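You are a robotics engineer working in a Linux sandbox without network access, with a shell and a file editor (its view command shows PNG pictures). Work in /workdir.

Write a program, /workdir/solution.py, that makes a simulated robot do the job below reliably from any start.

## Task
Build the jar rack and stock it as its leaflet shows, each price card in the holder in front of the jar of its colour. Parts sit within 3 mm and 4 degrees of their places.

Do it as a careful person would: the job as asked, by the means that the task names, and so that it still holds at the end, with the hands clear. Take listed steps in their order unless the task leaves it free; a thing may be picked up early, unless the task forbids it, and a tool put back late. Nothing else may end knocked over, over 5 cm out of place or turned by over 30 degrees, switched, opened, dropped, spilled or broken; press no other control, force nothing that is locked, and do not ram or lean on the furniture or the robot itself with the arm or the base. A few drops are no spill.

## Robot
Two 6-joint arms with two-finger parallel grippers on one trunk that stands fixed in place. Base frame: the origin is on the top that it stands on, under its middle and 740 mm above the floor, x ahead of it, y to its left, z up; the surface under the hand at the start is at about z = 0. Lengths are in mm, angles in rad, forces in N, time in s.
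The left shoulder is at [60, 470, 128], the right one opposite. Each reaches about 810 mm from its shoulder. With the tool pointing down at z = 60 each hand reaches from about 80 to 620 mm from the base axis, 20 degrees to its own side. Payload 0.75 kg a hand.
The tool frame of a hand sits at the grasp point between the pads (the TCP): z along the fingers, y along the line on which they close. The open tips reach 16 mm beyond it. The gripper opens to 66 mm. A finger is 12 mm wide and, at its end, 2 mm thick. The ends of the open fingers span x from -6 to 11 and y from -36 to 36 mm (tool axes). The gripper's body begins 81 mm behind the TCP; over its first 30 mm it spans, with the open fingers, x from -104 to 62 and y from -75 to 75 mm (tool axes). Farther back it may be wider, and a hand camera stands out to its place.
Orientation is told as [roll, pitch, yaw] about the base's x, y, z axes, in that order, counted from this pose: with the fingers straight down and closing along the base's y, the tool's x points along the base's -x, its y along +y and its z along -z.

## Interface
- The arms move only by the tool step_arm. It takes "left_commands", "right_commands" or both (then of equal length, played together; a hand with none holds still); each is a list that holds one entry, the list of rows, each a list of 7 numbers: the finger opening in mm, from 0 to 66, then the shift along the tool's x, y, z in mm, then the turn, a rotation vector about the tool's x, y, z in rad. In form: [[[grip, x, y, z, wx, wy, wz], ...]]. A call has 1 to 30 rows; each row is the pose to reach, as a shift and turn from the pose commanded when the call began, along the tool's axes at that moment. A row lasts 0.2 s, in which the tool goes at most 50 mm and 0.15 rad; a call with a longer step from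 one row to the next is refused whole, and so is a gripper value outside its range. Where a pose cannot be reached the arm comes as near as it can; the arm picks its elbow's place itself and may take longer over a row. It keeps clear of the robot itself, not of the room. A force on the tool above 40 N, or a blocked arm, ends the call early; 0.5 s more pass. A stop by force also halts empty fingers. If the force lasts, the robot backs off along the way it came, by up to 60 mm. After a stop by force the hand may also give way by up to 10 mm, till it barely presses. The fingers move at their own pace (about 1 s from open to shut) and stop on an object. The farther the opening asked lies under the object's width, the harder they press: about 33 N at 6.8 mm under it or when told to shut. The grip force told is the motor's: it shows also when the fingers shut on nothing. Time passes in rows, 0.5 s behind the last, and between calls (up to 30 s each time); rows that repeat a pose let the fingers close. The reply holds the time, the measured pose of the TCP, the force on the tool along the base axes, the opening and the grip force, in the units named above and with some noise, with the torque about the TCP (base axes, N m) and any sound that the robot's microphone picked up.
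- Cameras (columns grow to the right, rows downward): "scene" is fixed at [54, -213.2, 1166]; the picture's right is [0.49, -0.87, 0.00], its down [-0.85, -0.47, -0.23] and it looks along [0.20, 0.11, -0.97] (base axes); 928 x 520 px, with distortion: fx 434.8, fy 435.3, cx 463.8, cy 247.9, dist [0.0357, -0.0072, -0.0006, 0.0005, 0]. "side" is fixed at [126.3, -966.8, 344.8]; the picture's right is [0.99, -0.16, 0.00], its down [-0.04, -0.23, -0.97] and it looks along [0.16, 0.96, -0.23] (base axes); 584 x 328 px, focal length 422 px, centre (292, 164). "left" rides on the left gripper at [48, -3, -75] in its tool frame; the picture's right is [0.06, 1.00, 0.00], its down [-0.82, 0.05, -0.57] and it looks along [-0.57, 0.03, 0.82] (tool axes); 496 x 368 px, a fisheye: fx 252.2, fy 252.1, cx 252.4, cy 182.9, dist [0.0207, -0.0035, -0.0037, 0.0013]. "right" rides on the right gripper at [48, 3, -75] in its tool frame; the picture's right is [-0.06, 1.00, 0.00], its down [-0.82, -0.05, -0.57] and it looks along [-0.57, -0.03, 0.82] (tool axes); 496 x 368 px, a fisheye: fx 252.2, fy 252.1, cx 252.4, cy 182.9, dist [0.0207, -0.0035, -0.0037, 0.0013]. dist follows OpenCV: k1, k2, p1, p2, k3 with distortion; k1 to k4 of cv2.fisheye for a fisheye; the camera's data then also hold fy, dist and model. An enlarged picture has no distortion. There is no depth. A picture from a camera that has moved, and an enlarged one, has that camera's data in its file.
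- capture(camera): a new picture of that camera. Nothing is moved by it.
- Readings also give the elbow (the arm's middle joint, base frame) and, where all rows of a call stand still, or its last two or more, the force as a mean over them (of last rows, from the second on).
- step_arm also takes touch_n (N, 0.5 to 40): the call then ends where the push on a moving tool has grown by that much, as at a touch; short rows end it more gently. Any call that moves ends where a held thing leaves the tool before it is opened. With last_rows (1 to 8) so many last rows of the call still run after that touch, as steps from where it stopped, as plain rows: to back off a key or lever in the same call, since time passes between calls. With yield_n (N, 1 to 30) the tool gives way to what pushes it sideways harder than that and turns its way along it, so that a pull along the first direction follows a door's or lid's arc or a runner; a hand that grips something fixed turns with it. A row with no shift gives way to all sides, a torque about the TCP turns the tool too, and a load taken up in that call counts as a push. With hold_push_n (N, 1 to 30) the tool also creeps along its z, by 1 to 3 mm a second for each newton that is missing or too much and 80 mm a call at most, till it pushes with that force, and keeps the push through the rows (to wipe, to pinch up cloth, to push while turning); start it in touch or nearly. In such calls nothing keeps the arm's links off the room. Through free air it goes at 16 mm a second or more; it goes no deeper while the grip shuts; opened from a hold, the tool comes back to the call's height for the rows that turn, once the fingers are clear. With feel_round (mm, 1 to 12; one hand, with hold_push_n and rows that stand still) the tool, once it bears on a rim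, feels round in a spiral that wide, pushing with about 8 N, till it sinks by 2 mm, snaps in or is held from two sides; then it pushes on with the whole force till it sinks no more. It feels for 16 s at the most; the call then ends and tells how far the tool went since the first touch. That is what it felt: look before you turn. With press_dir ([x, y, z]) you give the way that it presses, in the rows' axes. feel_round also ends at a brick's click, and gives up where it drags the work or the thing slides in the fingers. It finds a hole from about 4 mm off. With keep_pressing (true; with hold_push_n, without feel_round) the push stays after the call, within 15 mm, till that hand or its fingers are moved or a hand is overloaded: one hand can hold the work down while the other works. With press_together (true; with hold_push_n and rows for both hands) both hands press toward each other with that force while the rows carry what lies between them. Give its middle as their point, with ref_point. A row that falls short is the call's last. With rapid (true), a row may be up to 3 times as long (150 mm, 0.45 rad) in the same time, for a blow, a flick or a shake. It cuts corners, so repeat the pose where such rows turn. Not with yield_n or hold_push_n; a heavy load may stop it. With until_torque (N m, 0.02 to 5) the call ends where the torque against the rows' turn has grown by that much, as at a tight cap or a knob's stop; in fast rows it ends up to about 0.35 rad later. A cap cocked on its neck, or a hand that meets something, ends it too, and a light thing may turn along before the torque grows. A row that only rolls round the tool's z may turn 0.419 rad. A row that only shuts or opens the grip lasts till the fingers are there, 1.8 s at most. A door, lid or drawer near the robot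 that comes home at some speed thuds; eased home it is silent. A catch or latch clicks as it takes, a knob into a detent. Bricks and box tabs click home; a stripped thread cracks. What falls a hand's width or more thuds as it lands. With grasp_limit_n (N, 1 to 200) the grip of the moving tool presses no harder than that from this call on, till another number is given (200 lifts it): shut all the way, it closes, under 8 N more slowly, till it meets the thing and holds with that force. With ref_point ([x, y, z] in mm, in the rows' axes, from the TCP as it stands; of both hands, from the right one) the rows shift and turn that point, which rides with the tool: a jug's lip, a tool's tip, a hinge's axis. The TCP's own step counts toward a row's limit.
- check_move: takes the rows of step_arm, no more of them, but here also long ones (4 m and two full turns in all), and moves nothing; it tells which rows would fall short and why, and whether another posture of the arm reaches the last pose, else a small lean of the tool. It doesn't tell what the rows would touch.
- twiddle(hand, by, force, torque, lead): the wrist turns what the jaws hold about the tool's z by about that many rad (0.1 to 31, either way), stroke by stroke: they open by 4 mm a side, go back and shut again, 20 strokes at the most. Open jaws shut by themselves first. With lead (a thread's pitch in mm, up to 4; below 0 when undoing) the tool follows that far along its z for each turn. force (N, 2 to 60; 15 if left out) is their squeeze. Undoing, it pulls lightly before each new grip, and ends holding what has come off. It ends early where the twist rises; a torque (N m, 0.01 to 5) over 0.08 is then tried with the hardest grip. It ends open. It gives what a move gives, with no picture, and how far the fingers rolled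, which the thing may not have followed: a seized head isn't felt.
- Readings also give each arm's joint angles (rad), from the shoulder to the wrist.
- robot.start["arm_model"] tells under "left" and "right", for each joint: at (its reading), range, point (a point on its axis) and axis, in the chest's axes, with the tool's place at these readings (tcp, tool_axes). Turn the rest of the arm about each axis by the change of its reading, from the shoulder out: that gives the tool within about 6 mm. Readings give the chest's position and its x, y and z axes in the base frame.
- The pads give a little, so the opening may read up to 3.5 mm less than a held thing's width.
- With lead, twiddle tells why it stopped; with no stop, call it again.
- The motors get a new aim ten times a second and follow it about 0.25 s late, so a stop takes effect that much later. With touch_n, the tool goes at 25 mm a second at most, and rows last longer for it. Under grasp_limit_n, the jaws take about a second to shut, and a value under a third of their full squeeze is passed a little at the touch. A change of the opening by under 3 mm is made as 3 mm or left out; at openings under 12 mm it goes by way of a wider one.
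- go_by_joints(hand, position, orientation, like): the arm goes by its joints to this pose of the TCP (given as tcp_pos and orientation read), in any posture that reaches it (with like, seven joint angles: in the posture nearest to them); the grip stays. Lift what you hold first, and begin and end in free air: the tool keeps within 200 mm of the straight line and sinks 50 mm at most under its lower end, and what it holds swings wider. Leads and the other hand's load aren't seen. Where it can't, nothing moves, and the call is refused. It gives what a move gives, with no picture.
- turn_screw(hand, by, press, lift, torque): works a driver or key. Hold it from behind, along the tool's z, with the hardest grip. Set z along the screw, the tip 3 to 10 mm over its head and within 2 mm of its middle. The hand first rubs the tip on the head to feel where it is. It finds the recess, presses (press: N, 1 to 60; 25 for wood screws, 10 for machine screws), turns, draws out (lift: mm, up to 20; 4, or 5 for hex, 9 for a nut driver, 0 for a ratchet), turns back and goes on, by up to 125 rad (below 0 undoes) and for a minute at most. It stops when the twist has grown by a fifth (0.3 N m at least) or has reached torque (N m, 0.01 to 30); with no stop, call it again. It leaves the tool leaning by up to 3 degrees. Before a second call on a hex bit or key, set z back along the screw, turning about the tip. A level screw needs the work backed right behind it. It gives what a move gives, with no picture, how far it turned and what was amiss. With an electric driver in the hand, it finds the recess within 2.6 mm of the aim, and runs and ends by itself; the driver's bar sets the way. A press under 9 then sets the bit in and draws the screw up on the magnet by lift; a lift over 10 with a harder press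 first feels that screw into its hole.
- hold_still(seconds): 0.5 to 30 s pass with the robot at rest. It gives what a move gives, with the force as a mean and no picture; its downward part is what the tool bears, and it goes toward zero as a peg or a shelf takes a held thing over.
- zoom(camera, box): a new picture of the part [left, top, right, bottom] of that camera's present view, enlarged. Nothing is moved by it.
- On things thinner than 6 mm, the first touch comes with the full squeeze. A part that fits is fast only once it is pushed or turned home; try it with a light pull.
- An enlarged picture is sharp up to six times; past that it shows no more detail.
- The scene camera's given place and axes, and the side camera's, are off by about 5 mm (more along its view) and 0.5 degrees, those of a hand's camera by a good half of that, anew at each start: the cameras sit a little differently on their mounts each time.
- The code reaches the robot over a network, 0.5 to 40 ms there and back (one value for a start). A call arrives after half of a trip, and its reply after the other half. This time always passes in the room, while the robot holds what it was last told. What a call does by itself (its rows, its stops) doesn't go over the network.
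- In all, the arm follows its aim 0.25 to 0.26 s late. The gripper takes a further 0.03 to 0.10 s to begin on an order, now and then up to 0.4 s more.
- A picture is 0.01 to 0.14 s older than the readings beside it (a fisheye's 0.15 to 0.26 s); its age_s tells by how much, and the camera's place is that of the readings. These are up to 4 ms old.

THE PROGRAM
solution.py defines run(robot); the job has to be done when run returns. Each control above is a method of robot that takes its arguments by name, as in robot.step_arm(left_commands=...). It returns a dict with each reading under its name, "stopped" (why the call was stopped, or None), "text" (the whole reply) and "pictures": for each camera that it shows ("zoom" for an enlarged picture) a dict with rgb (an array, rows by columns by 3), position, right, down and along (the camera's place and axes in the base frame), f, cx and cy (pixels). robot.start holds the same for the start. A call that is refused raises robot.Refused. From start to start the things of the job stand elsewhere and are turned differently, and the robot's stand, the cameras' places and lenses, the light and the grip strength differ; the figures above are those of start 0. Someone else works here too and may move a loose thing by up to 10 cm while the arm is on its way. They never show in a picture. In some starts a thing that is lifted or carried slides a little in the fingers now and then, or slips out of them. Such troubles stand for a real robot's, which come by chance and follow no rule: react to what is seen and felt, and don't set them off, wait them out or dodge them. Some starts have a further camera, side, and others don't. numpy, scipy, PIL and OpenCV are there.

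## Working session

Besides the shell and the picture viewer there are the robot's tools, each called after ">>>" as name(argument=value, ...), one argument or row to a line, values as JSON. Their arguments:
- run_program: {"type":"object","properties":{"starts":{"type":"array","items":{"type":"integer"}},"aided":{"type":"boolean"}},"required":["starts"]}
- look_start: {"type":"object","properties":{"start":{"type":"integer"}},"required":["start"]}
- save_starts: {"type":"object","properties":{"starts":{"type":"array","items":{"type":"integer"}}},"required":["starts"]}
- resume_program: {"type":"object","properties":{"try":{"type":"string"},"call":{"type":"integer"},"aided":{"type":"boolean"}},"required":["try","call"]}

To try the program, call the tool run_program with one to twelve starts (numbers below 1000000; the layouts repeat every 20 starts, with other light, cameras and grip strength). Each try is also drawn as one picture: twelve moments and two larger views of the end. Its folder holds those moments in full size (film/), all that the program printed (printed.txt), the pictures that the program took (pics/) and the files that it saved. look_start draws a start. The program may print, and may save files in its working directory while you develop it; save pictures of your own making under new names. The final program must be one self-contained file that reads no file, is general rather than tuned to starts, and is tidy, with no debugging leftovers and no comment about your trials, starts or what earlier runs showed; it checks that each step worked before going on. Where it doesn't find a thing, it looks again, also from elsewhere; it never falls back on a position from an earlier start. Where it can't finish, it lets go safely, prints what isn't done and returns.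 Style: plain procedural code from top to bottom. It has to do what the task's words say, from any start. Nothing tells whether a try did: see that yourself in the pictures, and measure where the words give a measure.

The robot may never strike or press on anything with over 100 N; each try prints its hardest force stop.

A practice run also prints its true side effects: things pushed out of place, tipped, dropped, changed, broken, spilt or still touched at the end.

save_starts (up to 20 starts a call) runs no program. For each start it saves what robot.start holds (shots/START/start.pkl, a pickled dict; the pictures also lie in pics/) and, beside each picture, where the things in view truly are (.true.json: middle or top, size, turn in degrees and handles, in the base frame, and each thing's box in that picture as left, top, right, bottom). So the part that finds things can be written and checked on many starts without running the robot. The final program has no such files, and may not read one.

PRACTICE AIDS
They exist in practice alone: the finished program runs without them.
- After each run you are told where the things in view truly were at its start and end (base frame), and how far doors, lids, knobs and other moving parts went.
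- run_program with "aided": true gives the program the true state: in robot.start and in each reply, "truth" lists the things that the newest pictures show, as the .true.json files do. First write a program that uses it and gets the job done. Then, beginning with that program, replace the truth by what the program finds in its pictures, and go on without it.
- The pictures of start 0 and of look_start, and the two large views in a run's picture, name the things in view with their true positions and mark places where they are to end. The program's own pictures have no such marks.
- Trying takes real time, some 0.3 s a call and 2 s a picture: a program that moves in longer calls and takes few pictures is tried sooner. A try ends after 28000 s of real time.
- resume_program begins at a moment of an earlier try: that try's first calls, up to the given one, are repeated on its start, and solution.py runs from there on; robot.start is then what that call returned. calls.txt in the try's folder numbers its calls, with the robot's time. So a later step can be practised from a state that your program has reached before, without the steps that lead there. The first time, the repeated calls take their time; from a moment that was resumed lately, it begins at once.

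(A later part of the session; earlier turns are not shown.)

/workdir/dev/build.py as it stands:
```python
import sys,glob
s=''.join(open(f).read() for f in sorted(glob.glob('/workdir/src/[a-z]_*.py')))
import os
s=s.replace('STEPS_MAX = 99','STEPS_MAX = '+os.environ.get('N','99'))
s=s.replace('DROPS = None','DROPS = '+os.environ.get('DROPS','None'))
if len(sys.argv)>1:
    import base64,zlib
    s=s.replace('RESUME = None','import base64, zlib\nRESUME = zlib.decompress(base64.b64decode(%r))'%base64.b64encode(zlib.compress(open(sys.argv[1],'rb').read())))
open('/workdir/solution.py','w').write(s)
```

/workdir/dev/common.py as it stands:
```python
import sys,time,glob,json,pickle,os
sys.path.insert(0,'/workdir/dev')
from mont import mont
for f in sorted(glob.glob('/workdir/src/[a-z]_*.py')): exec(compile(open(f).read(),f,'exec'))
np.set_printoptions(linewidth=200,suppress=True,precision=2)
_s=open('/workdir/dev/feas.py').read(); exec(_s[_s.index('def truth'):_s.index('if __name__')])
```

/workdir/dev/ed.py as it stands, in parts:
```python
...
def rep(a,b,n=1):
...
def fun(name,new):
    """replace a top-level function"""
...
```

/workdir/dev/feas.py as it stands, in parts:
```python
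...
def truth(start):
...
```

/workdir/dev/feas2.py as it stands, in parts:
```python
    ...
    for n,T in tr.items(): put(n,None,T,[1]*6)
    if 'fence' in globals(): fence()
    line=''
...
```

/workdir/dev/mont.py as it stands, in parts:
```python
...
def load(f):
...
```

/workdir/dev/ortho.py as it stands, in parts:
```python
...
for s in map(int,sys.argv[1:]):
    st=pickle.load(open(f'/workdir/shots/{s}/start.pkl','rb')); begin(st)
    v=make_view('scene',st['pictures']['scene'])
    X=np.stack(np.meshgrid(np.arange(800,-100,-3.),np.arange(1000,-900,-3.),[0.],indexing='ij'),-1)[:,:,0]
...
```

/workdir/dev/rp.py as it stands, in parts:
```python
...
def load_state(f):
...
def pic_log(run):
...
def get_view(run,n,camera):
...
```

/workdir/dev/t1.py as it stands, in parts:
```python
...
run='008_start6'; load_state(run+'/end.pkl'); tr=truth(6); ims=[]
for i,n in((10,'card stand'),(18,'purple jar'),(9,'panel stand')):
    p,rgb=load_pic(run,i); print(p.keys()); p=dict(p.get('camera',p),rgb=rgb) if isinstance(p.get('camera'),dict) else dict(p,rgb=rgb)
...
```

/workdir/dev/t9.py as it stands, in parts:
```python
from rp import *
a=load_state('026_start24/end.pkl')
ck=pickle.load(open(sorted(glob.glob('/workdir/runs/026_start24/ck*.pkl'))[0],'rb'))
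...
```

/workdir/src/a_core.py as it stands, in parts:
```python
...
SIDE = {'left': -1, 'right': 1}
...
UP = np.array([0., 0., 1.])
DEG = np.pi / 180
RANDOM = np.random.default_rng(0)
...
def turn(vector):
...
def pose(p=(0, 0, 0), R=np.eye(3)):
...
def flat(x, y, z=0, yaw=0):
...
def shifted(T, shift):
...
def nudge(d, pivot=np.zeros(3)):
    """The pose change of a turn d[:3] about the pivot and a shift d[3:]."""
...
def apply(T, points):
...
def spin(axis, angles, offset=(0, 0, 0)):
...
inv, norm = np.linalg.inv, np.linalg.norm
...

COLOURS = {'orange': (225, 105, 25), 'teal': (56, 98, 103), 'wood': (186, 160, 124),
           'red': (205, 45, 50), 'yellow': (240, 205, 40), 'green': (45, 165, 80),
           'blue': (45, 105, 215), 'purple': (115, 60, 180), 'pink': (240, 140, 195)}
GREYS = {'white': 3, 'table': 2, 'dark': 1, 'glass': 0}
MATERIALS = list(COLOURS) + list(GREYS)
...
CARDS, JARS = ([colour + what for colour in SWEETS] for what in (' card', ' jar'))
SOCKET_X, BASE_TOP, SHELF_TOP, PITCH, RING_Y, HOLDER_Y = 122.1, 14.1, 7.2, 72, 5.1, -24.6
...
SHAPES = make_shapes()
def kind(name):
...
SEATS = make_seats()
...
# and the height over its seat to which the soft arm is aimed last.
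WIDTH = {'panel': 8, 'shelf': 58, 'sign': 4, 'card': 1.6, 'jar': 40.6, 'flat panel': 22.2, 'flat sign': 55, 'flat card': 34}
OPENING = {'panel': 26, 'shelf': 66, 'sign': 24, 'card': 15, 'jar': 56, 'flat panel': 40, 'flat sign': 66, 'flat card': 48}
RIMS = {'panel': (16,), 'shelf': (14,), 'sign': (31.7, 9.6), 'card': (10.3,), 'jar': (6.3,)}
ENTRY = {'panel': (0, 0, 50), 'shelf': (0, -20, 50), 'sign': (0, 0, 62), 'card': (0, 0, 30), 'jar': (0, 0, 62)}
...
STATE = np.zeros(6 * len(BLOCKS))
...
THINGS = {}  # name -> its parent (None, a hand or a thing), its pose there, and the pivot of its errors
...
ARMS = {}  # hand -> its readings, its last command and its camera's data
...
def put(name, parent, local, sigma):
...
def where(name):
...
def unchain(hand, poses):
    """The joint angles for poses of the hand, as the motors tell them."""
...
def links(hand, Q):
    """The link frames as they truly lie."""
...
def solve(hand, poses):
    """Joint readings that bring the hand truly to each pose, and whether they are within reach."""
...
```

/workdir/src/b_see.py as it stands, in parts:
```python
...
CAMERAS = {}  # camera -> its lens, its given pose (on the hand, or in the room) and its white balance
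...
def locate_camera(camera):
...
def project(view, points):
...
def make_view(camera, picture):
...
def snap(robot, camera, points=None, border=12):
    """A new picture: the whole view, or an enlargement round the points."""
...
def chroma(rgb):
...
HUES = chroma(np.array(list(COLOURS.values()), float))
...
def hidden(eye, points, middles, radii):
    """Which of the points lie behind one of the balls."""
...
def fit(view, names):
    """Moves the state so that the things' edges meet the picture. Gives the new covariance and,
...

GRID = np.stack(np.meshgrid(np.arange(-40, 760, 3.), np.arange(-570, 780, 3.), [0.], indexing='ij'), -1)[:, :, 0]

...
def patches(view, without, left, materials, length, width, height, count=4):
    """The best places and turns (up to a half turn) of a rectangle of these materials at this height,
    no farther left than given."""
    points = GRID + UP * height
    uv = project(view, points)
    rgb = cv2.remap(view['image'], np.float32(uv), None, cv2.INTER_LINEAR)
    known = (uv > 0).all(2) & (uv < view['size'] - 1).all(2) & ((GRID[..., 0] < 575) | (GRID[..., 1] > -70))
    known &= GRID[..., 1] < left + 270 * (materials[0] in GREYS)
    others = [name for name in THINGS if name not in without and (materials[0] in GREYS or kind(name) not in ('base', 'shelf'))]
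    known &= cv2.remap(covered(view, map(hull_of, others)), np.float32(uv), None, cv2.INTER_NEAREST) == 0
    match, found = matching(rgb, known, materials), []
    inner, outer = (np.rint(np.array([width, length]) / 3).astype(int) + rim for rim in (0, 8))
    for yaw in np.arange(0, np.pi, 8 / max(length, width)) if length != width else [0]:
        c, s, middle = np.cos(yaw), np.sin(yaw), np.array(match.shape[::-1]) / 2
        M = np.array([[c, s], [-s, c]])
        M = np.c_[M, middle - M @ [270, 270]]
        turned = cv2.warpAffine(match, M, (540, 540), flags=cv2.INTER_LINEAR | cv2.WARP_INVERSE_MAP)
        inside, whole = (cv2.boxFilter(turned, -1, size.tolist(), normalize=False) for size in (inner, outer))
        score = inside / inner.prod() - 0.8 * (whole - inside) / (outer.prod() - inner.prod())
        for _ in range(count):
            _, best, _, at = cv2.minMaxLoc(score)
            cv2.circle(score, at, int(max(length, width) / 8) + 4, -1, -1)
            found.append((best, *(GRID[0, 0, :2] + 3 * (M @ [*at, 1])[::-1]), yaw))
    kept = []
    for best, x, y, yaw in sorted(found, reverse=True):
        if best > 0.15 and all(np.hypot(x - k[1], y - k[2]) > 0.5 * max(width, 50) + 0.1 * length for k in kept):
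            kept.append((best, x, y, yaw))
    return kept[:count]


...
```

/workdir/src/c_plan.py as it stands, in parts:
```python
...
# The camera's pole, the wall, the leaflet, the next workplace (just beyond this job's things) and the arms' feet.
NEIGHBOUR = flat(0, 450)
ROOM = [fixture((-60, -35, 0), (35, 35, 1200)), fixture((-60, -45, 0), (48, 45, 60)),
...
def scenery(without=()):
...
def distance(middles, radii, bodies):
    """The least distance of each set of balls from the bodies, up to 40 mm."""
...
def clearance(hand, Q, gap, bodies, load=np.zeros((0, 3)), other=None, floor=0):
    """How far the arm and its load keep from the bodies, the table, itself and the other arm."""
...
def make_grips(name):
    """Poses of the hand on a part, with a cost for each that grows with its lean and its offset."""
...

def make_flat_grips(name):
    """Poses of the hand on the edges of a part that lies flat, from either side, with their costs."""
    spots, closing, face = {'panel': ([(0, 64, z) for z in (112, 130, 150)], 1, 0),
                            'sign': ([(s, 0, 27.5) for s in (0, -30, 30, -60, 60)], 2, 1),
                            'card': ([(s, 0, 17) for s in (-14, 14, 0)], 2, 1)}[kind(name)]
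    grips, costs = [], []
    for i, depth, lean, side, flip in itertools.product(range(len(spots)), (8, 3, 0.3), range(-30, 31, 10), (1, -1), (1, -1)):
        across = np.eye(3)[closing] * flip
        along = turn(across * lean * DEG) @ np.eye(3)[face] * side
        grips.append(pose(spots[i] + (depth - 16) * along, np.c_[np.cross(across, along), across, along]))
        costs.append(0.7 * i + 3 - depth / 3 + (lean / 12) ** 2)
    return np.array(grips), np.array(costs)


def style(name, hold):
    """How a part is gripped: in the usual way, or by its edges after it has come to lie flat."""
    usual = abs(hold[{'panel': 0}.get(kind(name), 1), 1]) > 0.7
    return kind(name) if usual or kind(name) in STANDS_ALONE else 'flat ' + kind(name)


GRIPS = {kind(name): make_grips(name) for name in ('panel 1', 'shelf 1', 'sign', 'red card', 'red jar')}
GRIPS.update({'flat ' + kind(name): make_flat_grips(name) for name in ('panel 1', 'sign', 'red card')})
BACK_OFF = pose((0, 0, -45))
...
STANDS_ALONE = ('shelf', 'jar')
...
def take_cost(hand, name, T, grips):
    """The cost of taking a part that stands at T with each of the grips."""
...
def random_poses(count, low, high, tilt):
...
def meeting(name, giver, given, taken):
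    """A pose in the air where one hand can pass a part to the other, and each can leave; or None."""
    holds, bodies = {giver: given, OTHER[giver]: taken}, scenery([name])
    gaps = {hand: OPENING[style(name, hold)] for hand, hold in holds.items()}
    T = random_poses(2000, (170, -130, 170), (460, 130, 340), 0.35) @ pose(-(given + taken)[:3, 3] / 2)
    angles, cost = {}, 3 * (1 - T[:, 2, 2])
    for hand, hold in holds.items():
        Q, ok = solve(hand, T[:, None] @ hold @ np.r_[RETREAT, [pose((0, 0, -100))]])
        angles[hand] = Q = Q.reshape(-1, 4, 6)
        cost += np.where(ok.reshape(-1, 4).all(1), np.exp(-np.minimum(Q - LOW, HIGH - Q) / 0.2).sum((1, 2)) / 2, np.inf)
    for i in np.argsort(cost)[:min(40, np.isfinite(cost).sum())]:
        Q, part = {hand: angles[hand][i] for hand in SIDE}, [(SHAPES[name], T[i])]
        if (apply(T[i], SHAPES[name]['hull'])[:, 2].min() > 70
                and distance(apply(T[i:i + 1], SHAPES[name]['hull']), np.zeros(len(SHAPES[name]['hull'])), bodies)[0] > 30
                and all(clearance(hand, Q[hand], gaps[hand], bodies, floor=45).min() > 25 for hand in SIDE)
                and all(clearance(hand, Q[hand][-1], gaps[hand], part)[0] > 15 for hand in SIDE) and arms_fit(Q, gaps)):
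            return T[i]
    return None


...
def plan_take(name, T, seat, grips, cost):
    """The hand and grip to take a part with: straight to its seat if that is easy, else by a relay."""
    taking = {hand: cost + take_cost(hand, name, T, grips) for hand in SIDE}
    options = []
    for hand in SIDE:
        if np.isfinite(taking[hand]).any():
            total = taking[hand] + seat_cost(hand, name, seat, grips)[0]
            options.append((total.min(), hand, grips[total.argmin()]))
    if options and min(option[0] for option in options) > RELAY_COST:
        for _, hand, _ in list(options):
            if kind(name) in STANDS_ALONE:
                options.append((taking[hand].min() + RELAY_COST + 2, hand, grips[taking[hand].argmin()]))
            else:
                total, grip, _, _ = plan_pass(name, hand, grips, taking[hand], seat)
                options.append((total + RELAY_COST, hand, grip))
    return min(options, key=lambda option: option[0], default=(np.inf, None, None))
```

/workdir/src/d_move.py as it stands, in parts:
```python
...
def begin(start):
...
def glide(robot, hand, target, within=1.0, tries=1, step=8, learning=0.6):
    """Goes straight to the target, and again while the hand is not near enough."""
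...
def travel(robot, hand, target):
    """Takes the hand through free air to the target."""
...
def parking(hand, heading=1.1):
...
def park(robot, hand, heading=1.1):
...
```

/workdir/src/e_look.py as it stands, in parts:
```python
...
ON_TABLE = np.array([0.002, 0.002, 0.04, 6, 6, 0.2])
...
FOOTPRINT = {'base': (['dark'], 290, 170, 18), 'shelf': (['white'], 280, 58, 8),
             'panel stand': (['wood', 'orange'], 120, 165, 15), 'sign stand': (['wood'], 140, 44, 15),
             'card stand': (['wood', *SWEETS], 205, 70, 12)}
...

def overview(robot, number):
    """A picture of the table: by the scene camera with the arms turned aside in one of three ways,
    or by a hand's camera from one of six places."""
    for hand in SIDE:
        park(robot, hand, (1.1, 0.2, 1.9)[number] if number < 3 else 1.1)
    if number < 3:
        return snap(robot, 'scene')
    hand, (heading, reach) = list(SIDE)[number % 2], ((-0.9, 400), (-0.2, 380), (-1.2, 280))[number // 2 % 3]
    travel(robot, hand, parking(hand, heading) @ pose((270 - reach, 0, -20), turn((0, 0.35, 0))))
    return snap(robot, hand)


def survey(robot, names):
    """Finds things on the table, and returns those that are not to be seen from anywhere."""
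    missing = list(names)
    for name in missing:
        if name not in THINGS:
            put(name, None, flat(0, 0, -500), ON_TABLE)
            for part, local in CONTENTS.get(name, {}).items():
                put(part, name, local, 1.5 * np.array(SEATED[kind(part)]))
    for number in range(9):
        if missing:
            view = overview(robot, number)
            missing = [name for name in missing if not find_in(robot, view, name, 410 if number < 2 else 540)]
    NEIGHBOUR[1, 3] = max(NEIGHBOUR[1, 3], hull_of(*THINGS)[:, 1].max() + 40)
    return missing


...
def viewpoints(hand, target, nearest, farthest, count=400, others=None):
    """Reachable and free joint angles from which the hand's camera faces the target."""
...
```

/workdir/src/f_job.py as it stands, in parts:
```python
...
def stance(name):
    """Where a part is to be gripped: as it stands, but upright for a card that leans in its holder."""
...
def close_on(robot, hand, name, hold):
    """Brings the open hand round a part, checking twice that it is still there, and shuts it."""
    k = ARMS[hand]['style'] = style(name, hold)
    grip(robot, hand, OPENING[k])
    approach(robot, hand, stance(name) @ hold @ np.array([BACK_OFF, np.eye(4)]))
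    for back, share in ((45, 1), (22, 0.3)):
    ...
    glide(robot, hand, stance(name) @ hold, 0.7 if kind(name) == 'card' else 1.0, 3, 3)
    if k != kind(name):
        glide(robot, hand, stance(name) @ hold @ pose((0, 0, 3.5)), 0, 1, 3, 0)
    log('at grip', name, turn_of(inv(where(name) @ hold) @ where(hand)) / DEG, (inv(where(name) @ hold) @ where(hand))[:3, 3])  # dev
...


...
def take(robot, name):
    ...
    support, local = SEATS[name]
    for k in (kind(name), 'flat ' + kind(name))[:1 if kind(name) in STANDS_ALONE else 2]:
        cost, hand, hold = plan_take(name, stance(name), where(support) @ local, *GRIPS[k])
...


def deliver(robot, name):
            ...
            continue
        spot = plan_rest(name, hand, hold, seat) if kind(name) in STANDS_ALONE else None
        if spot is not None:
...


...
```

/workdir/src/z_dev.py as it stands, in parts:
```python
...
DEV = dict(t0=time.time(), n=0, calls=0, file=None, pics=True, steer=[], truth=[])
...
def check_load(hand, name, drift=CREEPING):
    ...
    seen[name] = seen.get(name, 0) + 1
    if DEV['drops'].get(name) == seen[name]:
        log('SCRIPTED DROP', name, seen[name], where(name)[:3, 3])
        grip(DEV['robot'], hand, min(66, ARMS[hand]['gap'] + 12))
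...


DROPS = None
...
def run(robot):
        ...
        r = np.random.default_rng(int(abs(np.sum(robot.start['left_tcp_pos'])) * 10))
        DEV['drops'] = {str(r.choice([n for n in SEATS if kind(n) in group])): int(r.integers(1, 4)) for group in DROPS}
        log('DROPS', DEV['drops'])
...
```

View /workdir/pics/a.png

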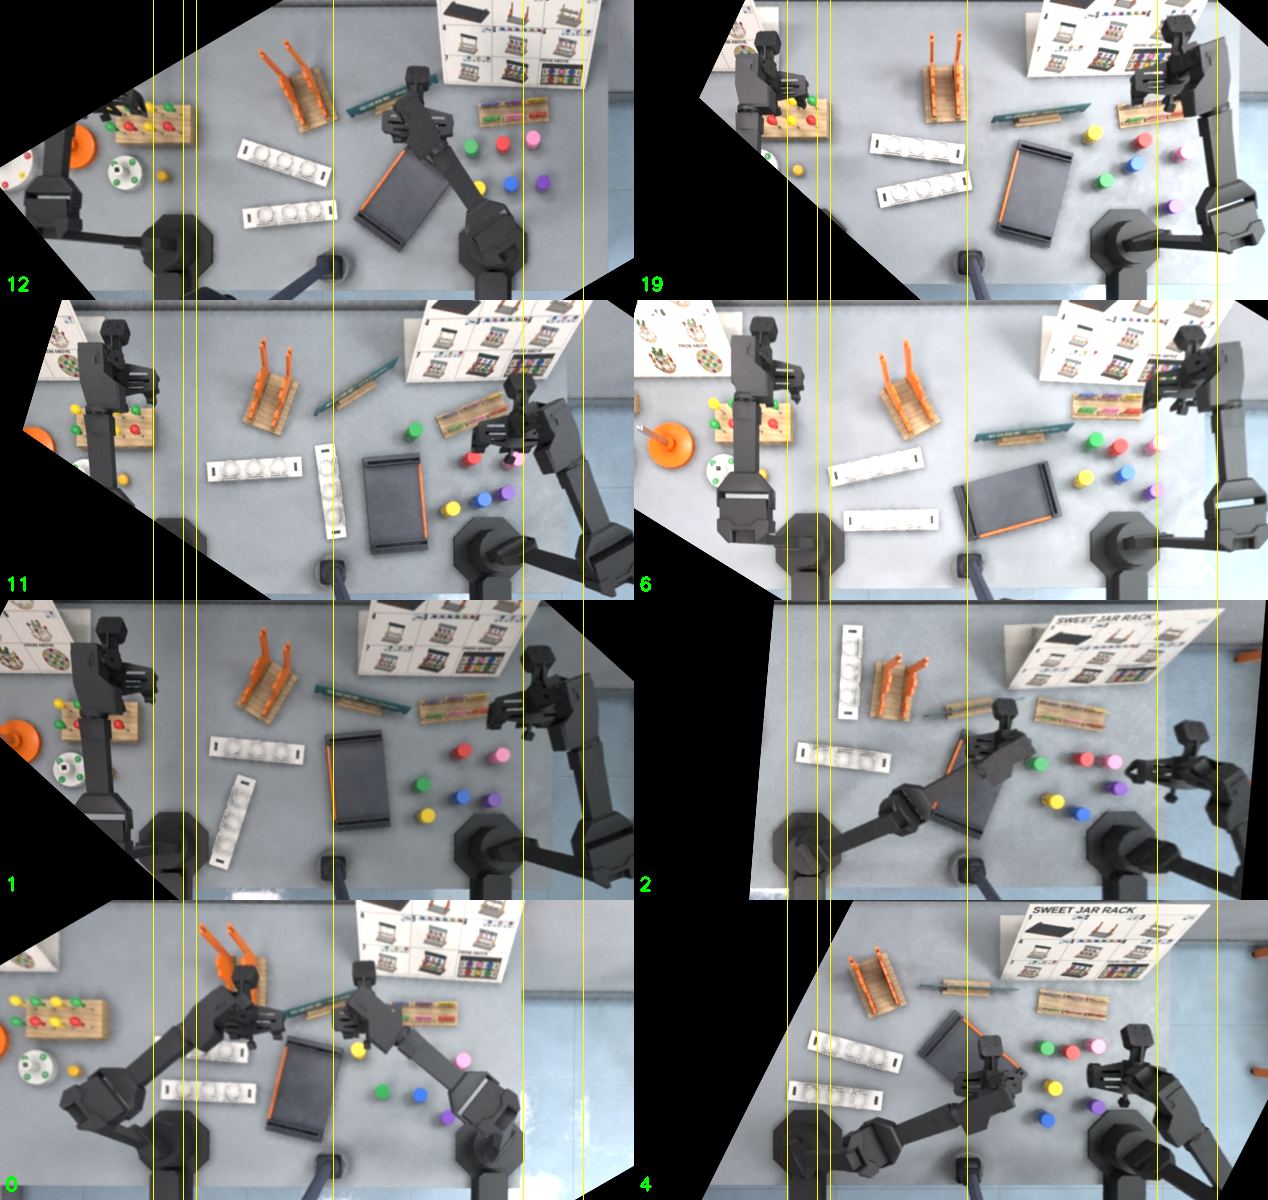

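```bash
cd /workdir; cat > /tmp/x.py <<'E'
from ed import *
rep("np.arange(-570, 780, 3.)","np.arange(-780, 720, 3.)")
rep("middle - M @ [270, 270]]","middle - M @ [285, 285]]")
rep("M, (540, 540), flags","M, (570, 570), flags")
rep("NEIGHBOUR = flat(0, 450)","NEIGHBOUR = flat(0, 385)")
fun('overview','''def overview(robot, number):
    """A picture of the table: by the scene camera with the arms turned aside in one of three ways,
    or by a hand's camera over one of six places."""
    for hand in SIDE:
        park(robot, hand, (1.1, 0.2, 1.9)[number] if number < 3 else 1.1)
    if number < 3:
        return snap(robot, 'scene')
    hand = list(SIDE)[number % 2]
    x, y = ((280, 300), (300, 50), (330, 520))[number // 2 % 3]
    Q = viewpoints(hand, np.array([x, -SIDE[hand] * y, 0]), 360, 440, 1500)
    cameras = links(hand, Q)[:, 5] @ CAMERAS[hand]['mount']
    travel(robot, hand, links(hand, Q[cameras[:, 2, 3].argmax()])[0, 5])
    return snap(robot, hand)
''')
rep('''            view = overview(robot, number)
''','''            try:
                view = overview(robot, number)
            except NoWay:
                continue
''')
# overturned shelf
rep("'flat panel': 22.2, 'flat sign': 55, 'flat card': 34}","\n         'fallen panel': 22.2, 'fallen shelf': 58, 'fallen sign': 55, 'fallen card': 34}")
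rep("'jar': 40.6, \n","'jar': 40.6,\n")
rep("'jar': 56, 'flat panel': 40, 'flat sign': 66, 'flat card': 48}","'jar': 56,\n           'fallen panel': 40, 'fallen shelf': 66, 'fallen sign': 66, 'fallen card': 48}")
fun('make_flat_grips','''def make_fallen_grips(name):
    """Poses of the hand on the edges of a part that lies flat or upside down, with their costs."""
    spots, closing, face, sides = {'panel': ([(0, 64, z) for z in (112, 130, 150)], 1, 0, (1, -1)),
                                   'shelf': ([(s, 0, 6) for s in (-36, 36, 0, -PITCH, PITCH)], 1, 2, [1]),
                                   'sign': ([(s, 0, 27.5) for s in (0, -30, 30, -60, 60)], 2, 1, (1, -1)),
                                   'card': ([(s, 0, 17) for s in (-14, 14, 0)], 2, 1, (1, -1))}[kind(name)]
    grips, costs = [], []
    for i, depth, lean, side, flip in itertools.product(range(len(spots)), (8, 3, 0.3), range(-40, 41, 10), sides, (1, -1)):
        across = np.eye(3)[closing] * flip
        along = turn(across * lean * DEG) @ np.eye(3)[face] * side
        grips.append(pose(spots[i] + (depth - 16) * along, np.c_[np.cross(across, along), across, along]))
        costs.append(0.7 * i + 3 - depth / 3 + (lean / 14) ** 2)
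    return np.array(grips), np.array(costs)
''')
fun('style','''def style(name, hold):
    """How a part is gripped: in the usual way, or as it has come to lie after a fall."""
    usual = {'panel': abs(hold[0, 1]), 'shelf': 1 - hold[2, 2], 'jar': 1}.get(kind(name), abs(hold[1, 1])) > 0.7
    return kind(name) if usual else 'fallen ' + kind(name)
''')
rep("GRIPS.update({'flat ' + kind(name): make_flat_grips(name) for name in ('panel 1', 'sign', 'red card')})","GRIPS.update({'fallen ' + kind(name): make_fallen_grips(name) for name in ('panel 1', 'shelf 1', 'sign', 'red card')})")
rep("""    for k in (kind(name), 'flat ' + kind(name))[:1 if kind(name) in STANDS_ALONE else 2]:""","""    for k in (k for k in GRIPS if kind(name) in k):""")
rep("""            if kind(name) in STANDS_ALONE:
                options""","""            if style(name, grips[0]) in STANDS_ALONE:
                options""")
rep("if kind(name) in STANDS_ALONE else None","if style(name, hold) in STANDS_ALONE else None")
rep("""    T = random_poses(2000, (170, -130, 170), (460, 130, 340), 0.35) @ pose(-(given + taken)[:3, 3] / 2)
    angles, cost = {}, 3 * (1 - T[:, 2, 2])""","""    tilt = 1.6 if style(name, given) == 'fallen shelf' else 0.35
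    T = random_poses(2000 + int(tilt) * 6000, (170, -130, 170), (460, 130, 340), tilt) @ pose(-(given + taken)[:3, 3] / 2)
    angles, cost = {}, 3 * (1 - T[:, 2, 2]) * (tilt < 1)""")
E
PYTHONPATH=dev python3 /tmp/x.py; cd dev; cat > t10.py <<'E'
from rp import *
for run,name in (('029_start2','shelf 1'),('029_start18','shelf 2')):
    load_state(run+'/end.pkl'); NEIGHBOUR[1,3]=540
    sup,local=SEATS[name]; t=time.time()
    G=GRIPS['fallen shelf']
    print({h:(G[1]+take_cost(h,name,where(name),G[0])).min() for h in SIDE})
    print(plan_take(name,where(name),where(sup)@local,*G),time.time()-t)
for s in (12,19):
    run='029_start%d'%s
    st=pickle.load(open(f'/workdir/shots/{s}/start.pkl','rb')); begin(st); load_state(run+'/end.pkl')
    for n in ('purple jar','pink jar'): put(n,None,flat(0,0,-500),ON_TABLE)
    for k in sorted(glob.glob(f'/workdir/runs/{run}/pics/*scene.png'))[1:]:
        p=json.load(open(k[:-3]+'json')); p['rgb']=cv2.imread(k)[:,:,::-1]; v=make_view('scene',p)
        for h in SIDE: ARMS[h]['q']=unchain(h,parking(h,3))[0]
        for n in ('purple jar','pink jar'): print(s,n,np.array(patches(v,[n],410,*FOOTPRINT[n])).tolist()[:2])
for h in SIDE:
  for x,y in ((280, 300), (300, 50), (330, 520)):
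    for a in SIDE: ARMS[a]['q']=unchain(a,parking(a))[0]
    Q=viewpoints(h,np.array([x,-SIDE[h]*y,0]),360,440,1500); print(h,len(Q),(links(h,Q)[:,5]@CAMERAS[h]['mount'])[:,2,3].max())
E
OMP_NUM_THREADS=1 python3 t10.py
```

```text
{'left': np.float64(3.2819832214354303), 'right': np.float64(inf)}
(np.float64(6.819524487398846), 'left', array([[ -1.,  -0.,   0., -36.],
       [  0.,  -1.,   0.,   0.],
       [  0.,  -0.,   1.,  -7.],
       [  0.,   0.,   0.,   1.]])) 0.7615461349487305
{'left': np.float64(12.196589455076275), 'right': np.float64(4.480020458060344)}
(np.float64(7.705001020950344), 'right', array([[  1. ,   0. ,   0. , -36. ],
       [  0. ,   1. ,   0. ,   0. ],
       [  0. ,   0. ,   1. ,  -9.7],
       [  0. ,   0. ,   0. ,   1. ]])) 0.5812301635742188
12 purple jar [[0.45076721775371376, 240.5, -618.0, 0.0]]
12 pink jar [[0.8212682753801346, 360.5, -591.0, 0.0]]
12 purple jar [[0.8467704939345518, 234.5, -621.0, 0.0]]
12 pink jar [[0.8493685465719965, 360.5, -591.0, 0.0]]
12 purple jar [[0.8454225067463186, 234.5, -621.0, 0.0]]
12 pink jar [[0.821893498301506, 360.5, -591.0, 0.0]]
19 purple jar []
19 pink jar [[0.6118990009029707, 318.5, -594.0, 0.0]]
19 purple jar []
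19 pink jar [[0.6126225706603792, 318.5, -597.0, 0.0]]
19 purple jar []
19 pink jar [[0.6194316943486532, 318.5, -594.0, 0.0]]
left 74 427.72777307298725
left 87 435.4981878576507
left 71 420.27765380326616
right 79 434.1113632172515
right 74 413.33463872094967
right 82 422.0735459316105
```

```bash
cd /workdir/dev; cat > t11.py <<'E'
from rp import *
# lid colours in the scene camera over all runs and shots
rows=[]
for s in range(20):
    st=pickle.load(open(f'/workdir/shots/{s}/start.pkl','rb')); begin(st); tr=truth(s); v=make_view('scene',st['pictures']['scene'])
    line=''
    for n in JARS:
        if n not in tr: continue
        u=project(v,tr[n][:3,3]+UP*60)
        if hidden(v['T'][:3,3],(tr[n][:3,3]+UP*60)[None],*[np.concatenate(a) for a in zip(*map(present_balls,SIDE))])[0]: line+='      -    '; continue
        x,y=u.round().astype(int); P=v['image'][y-7:y+8,x-7:x+8].reshape(-1,3)
        r=chroma(P)/HUES[MATERIALS.index(n.split()[0])]
        k=np.argsort(-P.mean(1)*(np.abs(np.angle(r))<0.8)*(np.abs(r)>0.2))[:40]; rr=np.median(np.abs(r[k])); an=np.median(np.angle(r[k]))
        line+=' %s %.2f %+.2f %3.0f'%(n[:2],rr,an,np.median(P[k].max(1)))
    print(s,line)
E
python3 t11.py; cd ..; S=0.9 python3 dev/mont.py 2 $(grep -l . runs/029_start19/pics/*zoom.png | sed -n '7p;8p;11p;12p')
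```

```text
0  pu 0.71 -0.03 159 pi 0.83 +0.14 230      -     ye 0.70 -0.04 219 gr 0.45 +0.01 125
1  pu 0.52 -0.10 125 pi 0.82 +0.18 172 re 0.62 +0.03 145 ye 0.73 -0.04 160 gr 0.39 -0.00 104
2  pu 0.55 -0.07 167 pi 0.77 +0.15 227 re 0.48 +0.01 197 ye 0.67 -0.04 209      -    
3  pu 0.90 -0.01 123 pi 1.01 +0.15 178 re 0.90 +0.04 154 ye 0.98 -0.01 179 gr 0.57 -0.03 116
4  pu 0.57 -0.07 159 pi 0.67 +0.16 239 re 0.49 +0.04 209 ye 0.74 -0.02 215 gr 0.52 -0.06 164
5  pu 0.85 +0.01 150      -          -     ye 0.84 -0.00 203 gr 0.56 -0.04 138
6  pu 0.45 -0.08 229 pi 0.59 -0.01 261 re 0.60 +0.03 251 ye 0.61 +0.04 260 gr 0.39 +0.00 177
7  pu 0.78 -0.03 145 pi 0.84 +0.15 210 re 0.70 +0.03 185 ye 0.89 -0.01 181 gr 0.68 -0.05 137
8  pu 0.54 -0.10 156      -          -     ye 0.65 -0.01 201 gr 0.45 +0.02 146
9  pu 0.65 -0.06 189 pi 0.85 +0.13 254 re 0.75 +0.03 216 ye 0.86 -0.02 233 gr 0.74 -0.04 170
10  pu 0.68 -0.07 147 pi 0.76 +0.13 214 re 0.58 +0.04 140 ye 0.81 -0.01 181 gr 0.72 -0.06 127
11  pu 0.52 -0.09 173      -     re 0.61 +0.02 190 ye 0.65 -0.04 211 gr 0.44 +0.01 139
12  pu 0.79 -0.02 140 pi 0.97 +0.16 195 re 0.66 +0.02 179      -     gr 0.47 -0.06 142
13  pu 0.79 -0.00 127      -          -     ye 0.84 -0.03 206      -    
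14  pu 0.67 -0.02 153 pi 0.89 +0.19 207 re 0.79 +0.04 182 ye 0.81 -0.04 207 gr 0.60 -0.05 139
15  pu 0.48 -0.09 206      -          -     ye 0.78 -0.02 238 gr 0.64 -0.04 168
16  pu 0.68 -0.01 130 pi 0.87 +0.21 196 re 0.45 +0.02 146 ye 0.82 -0.05 176 gr 0.41 -0.02 111
17  pu 0.65 -0.06 187 pi 0.77 +0.07 255 re 0.65 +0.03 214 ye 0.81 +0.00 243 gr 0.43 -0.01 178
18  pu 0.54 -0.05 200 pi 0.56 +0.15 254 re 0.48 +0.02 235 ye 0.78 -0.01 235 gr 0.58 -0.02 173
19  pu 0.36 -0.06 235 pi 0.46 +0.01 262 re 0.49 +0.03 245 ye 0.65 +0.01 258 gr 0.39 -0.03 192
```

View /workdir/pics/a.png

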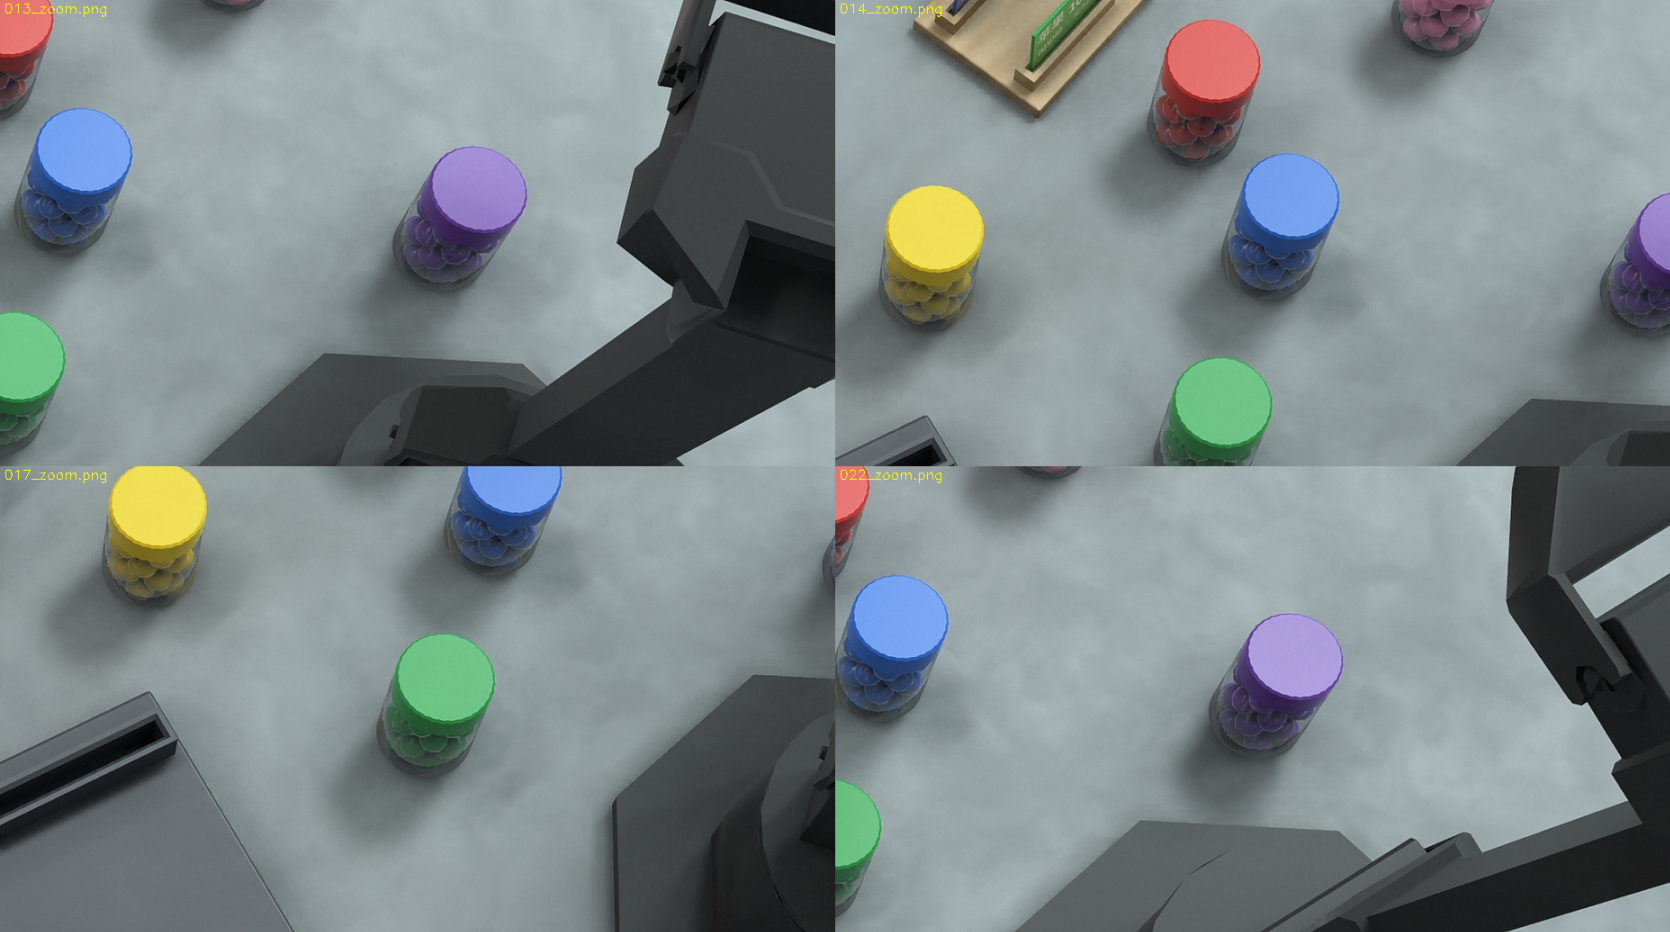

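```bash
cd /workdir/dev; cat > t12.py <<'E'
from rp import *
import random
random.seed(int(sys.argv[1]))
old=HUES.copy()
new=dict(COLOURS,orange=(230,115,40),red=(220,85,85),green=(95,185,120),blue=(70,125,220),purple=(150,110,205),pink=(240,160,200))
new=chroma(np.array(list(new.values()),float))
runs=[os.path.basename(r) for r in glob.glob('/workdir/runs/026_*')+glob.glob('/workdir/runs/029_start[16]*')]
res={}
for _ in range(330):
    run=random.choice(runs); n,cam,f,l=random.choice(pic_log(run))
    try: v=get_view(run,n,cam)
    except Exception as e: continue
    names=list(THINGS); s0=STATE.copy(); out=[]
    for H in (old,new):
        HUES[:]=H; STATE[:]=s0; RANDOM=np.random.default_rng(0)
        sh=fit(v,names)[1]; out.append((sh,{m:inv(locate_camera(cam)[0])@where(m) for m in names}))
    for m in names:
        if out[0][0][m][1]>12:
            key=m if kind(m) in('jar','card') else kind(m)
            res.setdefault(key,[]).append((out[0][0][m][0],out[1][0][m][0],norm((out[0][1][m]-out[1][1][m])[:3,3])))
for k in sorted(res):
    a=np.array(res[k]); print('%-12s %3d old %.2f p10 %.2f new %.2f p10 %.2f  shift %.2f p95 %.2f'%(k,len(a),a[:,0].mean(),np.percentile(a[:,0],10),a[:,1].mean(),np.percentile(a[:,1],10),np.median(a[:,2]),np.percentile(a[:,2],95)))
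E
OMP_NUM_THREADS=1 python3 t12.py 1
```

```text
Traceback (most recent call last):
  File "/workdir/dev/t12.py", line 10, in <module>
    run=random.choice(runs); n,cam,f,l=random.choice(pic_log(run))
                                       ~~~~~~~~~~~~~^^^^^^^^^^^^^^
IndexError: Cannot choose from an empty sequence
```

```bash
cd /workdir/dev; sed -i "s/029_start\[16\]\*/029_start[16]')+glob.glob('\/workdir\/runs\/029_start1[018]/" t12.py; OMP_NUM_THREADS=1 python3 t12.py 1
```

```text
base         211 old 0.75 p10 0.56 new 0.76 p10 0.56  shift 0.01 p95 0.12
blue card     64 old 0.69 p10 0.47 new 0.74 p10 0.56  shift 0.02 p95 0.15
blue jar      30 old 0.76 p10 0.62 new 0.76 p10 0.62  shift 0.01 p95 0.11
card stand   119 old 0.68 p10 0.39 new 0.69 p10 0.40  shift 0.00 p95 0.15
green card    65 old 0.68 p10 0.37 new 0.74 p10 0.48  shift 0.02 p95 0.23
green jar     46 old 0.74 p10 0.58 new 0.77 p10 0.60  shift 0.02 p95 0.25
panel        222 old 0.80 p10 0.65 new 0.81 p10 0.66  shift 0.01 p95 0.09
panel stand   92 old 0.76 p10 0.62 new 0.76 p10 0.62  shift 0.00 p95 0.07
pink card     78 old 0.79 p10 0.60 new 0.80 p10 0.63  shift 0.02 p95 0.17
pink jar      34 old 0.80 p10 0.70 new 0.81 p10 0.71  shift 0.03 p95 0.24
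purple card   61 old 0.68 p10 0.32 new 0.75 p10 0.61  shift 0.02 p95 0.15
purple jar    39 old 0.71 p10 0.54 new 0.73 p10 0.54  shift 0.02 p95 0.27
red card      65 old 0.70 p10 0.32 new 0.77 p10 0.58  shift 0.03 p95 0.24
red jar       48 old 0.77 p10 0.58 new 0.80 p10 0.68  shift 0.01 p95 0.75
shelf        397 old 0.77 p10 0.56 new 0.79 p10 0.60  shift 0.00 p95 0.08
sign         153 old 0.72 p10 0.37 new 0.72 p10 0.37  shift 0.01 p95 0.08
sign stand   102 old 0.70 p10 0.52 new 0.70 p10 0.52  shift 0.00 p95 0.12
yellow card   65 old 0.72 p10 0.40 new 0.71 p10 0.40  shift 0.01 p95 0.17
yellow jar    35 old 0.85 p10 0.75 new 0.85 p10 0.75  shift 0.00 p95 0.06
```

```bash
cd /workdir; cat > /tmp/x.py <<'E'
from ed import *
rep("""COLOURS = {'orange': (225, 105, 25), 'teal': (56, 98, 103), 'wood': (186, 160, 124),
           'red': (205, 45, 50), 'yellow': (240, 205, 40), 'green': (45, 165, 80),
           'blue': (45, 105, 215), 'purple': (115, 60, 180), 'pink': (240, 140, 195)}""",
"""COLOURS = {'orange': (230, 115, 40), 'teal': (56, 98, 103), 'wood': (186, 160, 124),
           'red': (220, 85, 85), 'yellow': (240, 205, 40), 'green': (95, 185, 120),
           'blue': (70, 125, 220), 'purple': (150, 110, 205), 'pink': (240, 160, 200)}""")
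rep("""    if DEV['drops'].get(name) == seen[name]:
""","""    if DEV['drops'].get(name) in (seen[name], seen[name] + 3):
        if DEV['drops'][name] == 4:
            T = where(hand)
            if kind(name) == 'jar':
                options = [shifted(nudge(np.r_[T[:3, 1] * s, 0, 0, 0], T[:3, 3]) @ T, -UP * 0) for s in (0.8, -0.8)]
            else:
                options = [shifted(T, where(name)[:3, 1] * s) for s in (-75,)]
            glide(DEV['robot'], hand, max(options, key=lambda T: solve(hand, T)[1][0] * 100 + clearance(hand, solve(hand, T)[0], 50, scenery([name]))[0]))
            if kind(name) != 'jar':
                glide(DEV['robot'], hand, shifted(where(hand), -UP * 35))
""")
rep("int(r.integers(1, 4)) for group in DROPS}","int(r.choice(ways)) for group, ways in DROPS}")
E
PYTHONPATH=dev python3 /tmp/x.py; cd dev; export OMP_NUM_THREADS=1; sed -i "s/if 'fence' in globals(): fence()/NEIGHBOUR[1,3]=max(385,hull_of(*THINGS)[:,1].max()+40)/" feas2.py; (python3 feas2.py 1 3 11 > /tmp/f1 2>&1 &  python3 feas2.py 12 15 19 > /tmp/f2 2>&1; wait); cat /tmp/f1 /tmp/f2; cat > t13.py <<'E'
from rp import *
# lying jars / signs / cards at random places: can they be taken?
load_state(sorted(glob.glob('/workdir/runs/029_start1/ck*.pkl'))[int(sys.argv[2])].split('runs/')[1])
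name=sys.argv[1]; sup,local=SEATS[name]; k=kind(name)
n=0
while n<14:
    T=random_poses(1,(120,-450,0),(480,250,0),0)[0]@pose((0,0,-SHAPES[name]['bounds'][0,1]),turn((np.pi/2,0,0)))
    H=apply(T,SHAPES[name]['hull'])
    if distance(H[None],np.zeros(len(H)),scenery([name]))[0]<15: continue
    n+=1; t=time.time()
    for key in [key for key in GRIPS if k in key]:
        c,h,g=plan_take(name,T,where(sup)@local,*GRIPS[key])
        if np.isfinite(c): break
    print(T[:2,3].round(),round(np.arctan2(T[1,2],T[0,2])/DEG),key,'%.1f'%c,h,'%.0fs'%(time.time()-t),end=' | ',flush=True)
print()
E
(python3 t13.py 'red jar' 18 > /tmp/f1 2>&1 & python3 t13.py sign 4 > /tmp/f2 2>&1; wait); cat /tmp/f1 /tmp/f2
```

```text
1  paL1 paL1 shL2 shL8r siR1 caR3 caR3 caR3 caR1 caR1 caR1 jaR1 jaR1 blu? jaR1 jaR1 jaR1 14s
3  paL2 paL1 shL8r shL8r siR0 caR3 caR3 caR3 caR1 caR1 caR1 jaR0 jaR1 blu? jaR0 jaR1 jaR1 18s
11  paL8p paL8p shR1 shL8r siL8p caR3 caR3 caR3 caR1 caR1 caR1 jaR0 jaR1 blu? jaR0 jaR1 jaR1 17s
12  paR3 paL1 shR2 shR4 siR0 caR3 caR3 caR3 caR1 caR1 caR1 jaR0 jaR1 blu? jaR0 jaR1 jaR1 15s
15  paL10p paL9p shL8r shL8r siR4 caR3 caR3 caR3 caR1 caR1 caR1 jaR0 jaR1 blu? jaR0 jaR1 jaR1 17s
19  paL8p paL1 shR2 shR3 siR0 caR3 caR3 caR3 caR1 caR1 caR1 jaR0 jaR1 blu? jaR0 jaR1 jaR1 15s
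[126. 119.] 139 jar 2.5 left 1s | [183. 154.] -141 jar 8.8 left 1s | [473.  30.] 132 jar 5.8 left 1s | [206. 164.] -60 jar inf None 1s | [ 329. -241.] 56 jar inf None 0s | [382. 199.] 166 jar 1.8 left 1s | [204. 111.] -130 jar inf None 1s | [126.  81.] 131 jar 1.8 left 1s | [207. 172.] -102 jar 4.3 left 2s | [319. 117.] -45 jar inf None 0s | [346. 221.] 14 jar 3.1 left 1s | [373. 211.] -62 jar 7.3 left 0s | [186. 166.] 34 jar 1.6 left 1s | [389. 152.] 150 jar 2.8 left 1s | 
[206. 164.] -60 fallen sign 12.7 left 1s | [256. 225.] 66 fallen sign 12.7 left 1s | [188. 220.] -108 fallen sign 12.7 left 1s | [205. 197.] 28 fallen sign 12.7 left 1s | [214. 144.] 141 fallen sign 12.7 left 1s | [306. 233.] -126 fallen sign 12.7 left 1s | [271. 110.] 76 fallen sign 12.7 left 1s | [283. 130.] 116 fallen sign 12.7 left 1s | [141. 229.] -125 fallen sign 12.7 left 1s | [188. 238.] -49 fallen sign 12.7 left 1s | [307. 150.] 44 fallen sign 12.7 left 1s | [321. 136.] -109 fallen sign 12.7 left 1s | [250. 218.] 64 fallen sign 12.7 left 1s | [255. 226.] -86 fallen sign 12.7 left 1s | 
```

```bash
cd /workdir; cat > /tmp/x.py <<'E'
from ed import *
fun('make_fallen_grips','''def make_fallen_grips(name):
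    """Poses of the hand on a part that lies on its side or upside down, with their costs."""
    x, y = np.eye(3)[:2]
    spots, sides = {'panel': ([(0, 64, z) for z in (112, 130, 150)], [(y, x), (y, -x)]),
                    'shelf': ([(s, 0, 6) for s in (-36, 36, 0, -PITCH, PITCH)], [(y, UP)]),
                    'sign': ([(s, 0, 27.5) for s in (0, -30, 30, -60, 60)], [(UP, y), (UP, -y)]),
                    'card': ([(s, 0, 17) for s in (-14, 14, 0)], [(UP, y), (UP, -y)]),
                    'jar': ([(0, 0, 22), (0, 0, 14)], spin(2, np.arange(24) * 15 * DEG)[:, :2, :3])}[kind(name)]
    depths, leans = ([13], (-15, 0, 15)) if kind(name) == 'jar' else ((8, 3, 0.3), range(-40, 41, 10))
    grips, costs = [], []
    for i, (closing, inward), depth, lean, flip in itertools.product(range(len(spots)), sides, depths, leans, (1, -1)):
        along = turn(closing * lean * DEG) @ inward
        grips.append(pose(spots[i] + (depth - 16) * along, np.c_[np.cross(closing * flip, along), closing * flip, along]))
        costs.append(0.7 * i + 3 - depth / 3 + (lean / 14) ** 2)
    return np.array(grips), np.array(costs)
''')
rep("""    usual = {'panel': abs(hold[0, 1]), 'shelf': 1 - hold[2, 2], 'jar': 1}.get(kind(name), abs(hold[1, 1])) > 0.7
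""","""    usual = -hold[2, 2] > 0.42 if kind(name) in STANDS_ALONE else abs(hold[int(kind(name) != 'panel'), 1]) > 0.7
""")
rep("""GRIPS = {kind(name): make_grips(name) for name in ('panel 1', 'shelf 1', 'sign', 'red card', 'red jar')}
GRIPS.update({'fallen ' + kind(name): make_fallen_grips(name) for name in ('panel 1', 'shelf 1', 'sign', 'red card')})""",
"""GRIPS = {how + kind(name): make(name) for how, make in (('', make_grips), ('fallen ', make_fallen_grips))
         for name in ('panel 1', 'shelf 1', 'sign', 'red card', 'red jar')}""")
rep("'fallen card': 34}","'fallen card': 34, 'fallen jar': 40}")
rep("'fallen card': 48}","'fallen card': 48, 'fallen jar': 56}")
rep("""    tilt = 1.6 if style(name, given) == 'fallen shelf' else 0.35
    T = random_poses(2000 + int(tilt) * 6000, (170""","""    count, tilt = (2000, 0.35) if style(name, given) == kind(name) else (8000, 1.3)
    T = random_poses(count, (170""")
rep("angles, cost = {}, 3 * (1 - T[:, 2, 2]) * (tilt < 1)","angles, cost = {}, 0.37 * (1 - T[:, 2, 2]) / tilt ** 2")
rep("    if k != kind(name):\n        glide(robot, hand, stance(name) @ hold @ pose((0, 0, 3.5))","    if k != kind(name) and kind(name) not in STANDS_ALONE:\n        glide(robot, hand, stance(name) @ hold @ pose((0, 0, 3.5))")
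E
PYTHONPATH=dev python3 /tmp/x.py; cd dev; export OMP_NUM_THREADS=1; (python3 t13.py 'red jar' 18 > /tmp/f1 2>&1 & python3 t13.py 'red card' 6 > /tmp/f2 2>&1; wait); cat /tmp/f1 /tmp/f2; python3 t10.py | grep -A0 "float64(.*'\(left\|right\)', array"
```

```text
[126. 119.] 139 jar 2.5 left 1s | [183. 154.] -141 jar 8.8 left 1s | [473.  30.] 132 jar 5.8 left 1s | [206. 164.] -60 fallen jar 6.4 left 2s | [184.  93.] -156 fallen jar 6.4 left 3s | [ 316. -238.] 113 fallen jar 10.4 right 2s | [201. 105.] -172 jar 4.2 left 1s | [287. 220.] 39 jar 2.9 left 1s | [ 322. -314.] 89 fallen jar 5.7 right 1s | [275. 211.] -60 jar 3.8 left 1s | [120. 228.] 87 fallen jar 6.4 left 1s | [343. 156.] 13 jar 3.3 left 0s | [184. 105.] 175 jar 2.1 left 1s | [147. 157.] -15 jar 1.9 left 1s | 
[126. 119.] 139 fallen card 14.2 left 2s | [366. 157.] -138 fallen card 14.2 left 1s | [120.  24.] 129 fallen card 14.2 left 2s | [281. 169.] 43 fallen card 14.2 left 1s | [176. 232.] 145 fallen card 14.2 left 1s | [210.  78.] -166 fallen card 14.2 left 2s | [307. 218.] 123 fallen card 14.2 left 1s | [351.  79.] 151 fallen card 14.2 left 1s | [317. 225.] -79 fallen card 14.2 left 1s | [180.  71.] -86 fallen card 14.2 left 2s | [198. 248.] -123 fallen card 14.2 left 1s | [384. 142.] -34 fallen card 14.2 left 1s | [216.  90.] -37 fallen card 14.2 left 2s | [ 348. -296.] 7 fallen card 14.3 right 1s | 
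(np.float64(6.819524487398846), 'left', array([[ -1.,  -0.,   0., -36.],
--
(np.float64(7.705001020950344), 'right', array([[  1. ,   0. ,   0. , -36. ],
```

```bash
cd /workdir; DROPS="[(['shelf'],[2]),(['sign'],[4]),(['jar'],[4])]" python3 dev/build.py; python3 dev/fake.py
```

```text
unused local stains in trace_stains
unused local head in trace_move
unused local reply in checkpoint
unused local robot in resume
unused top {'os'}
```

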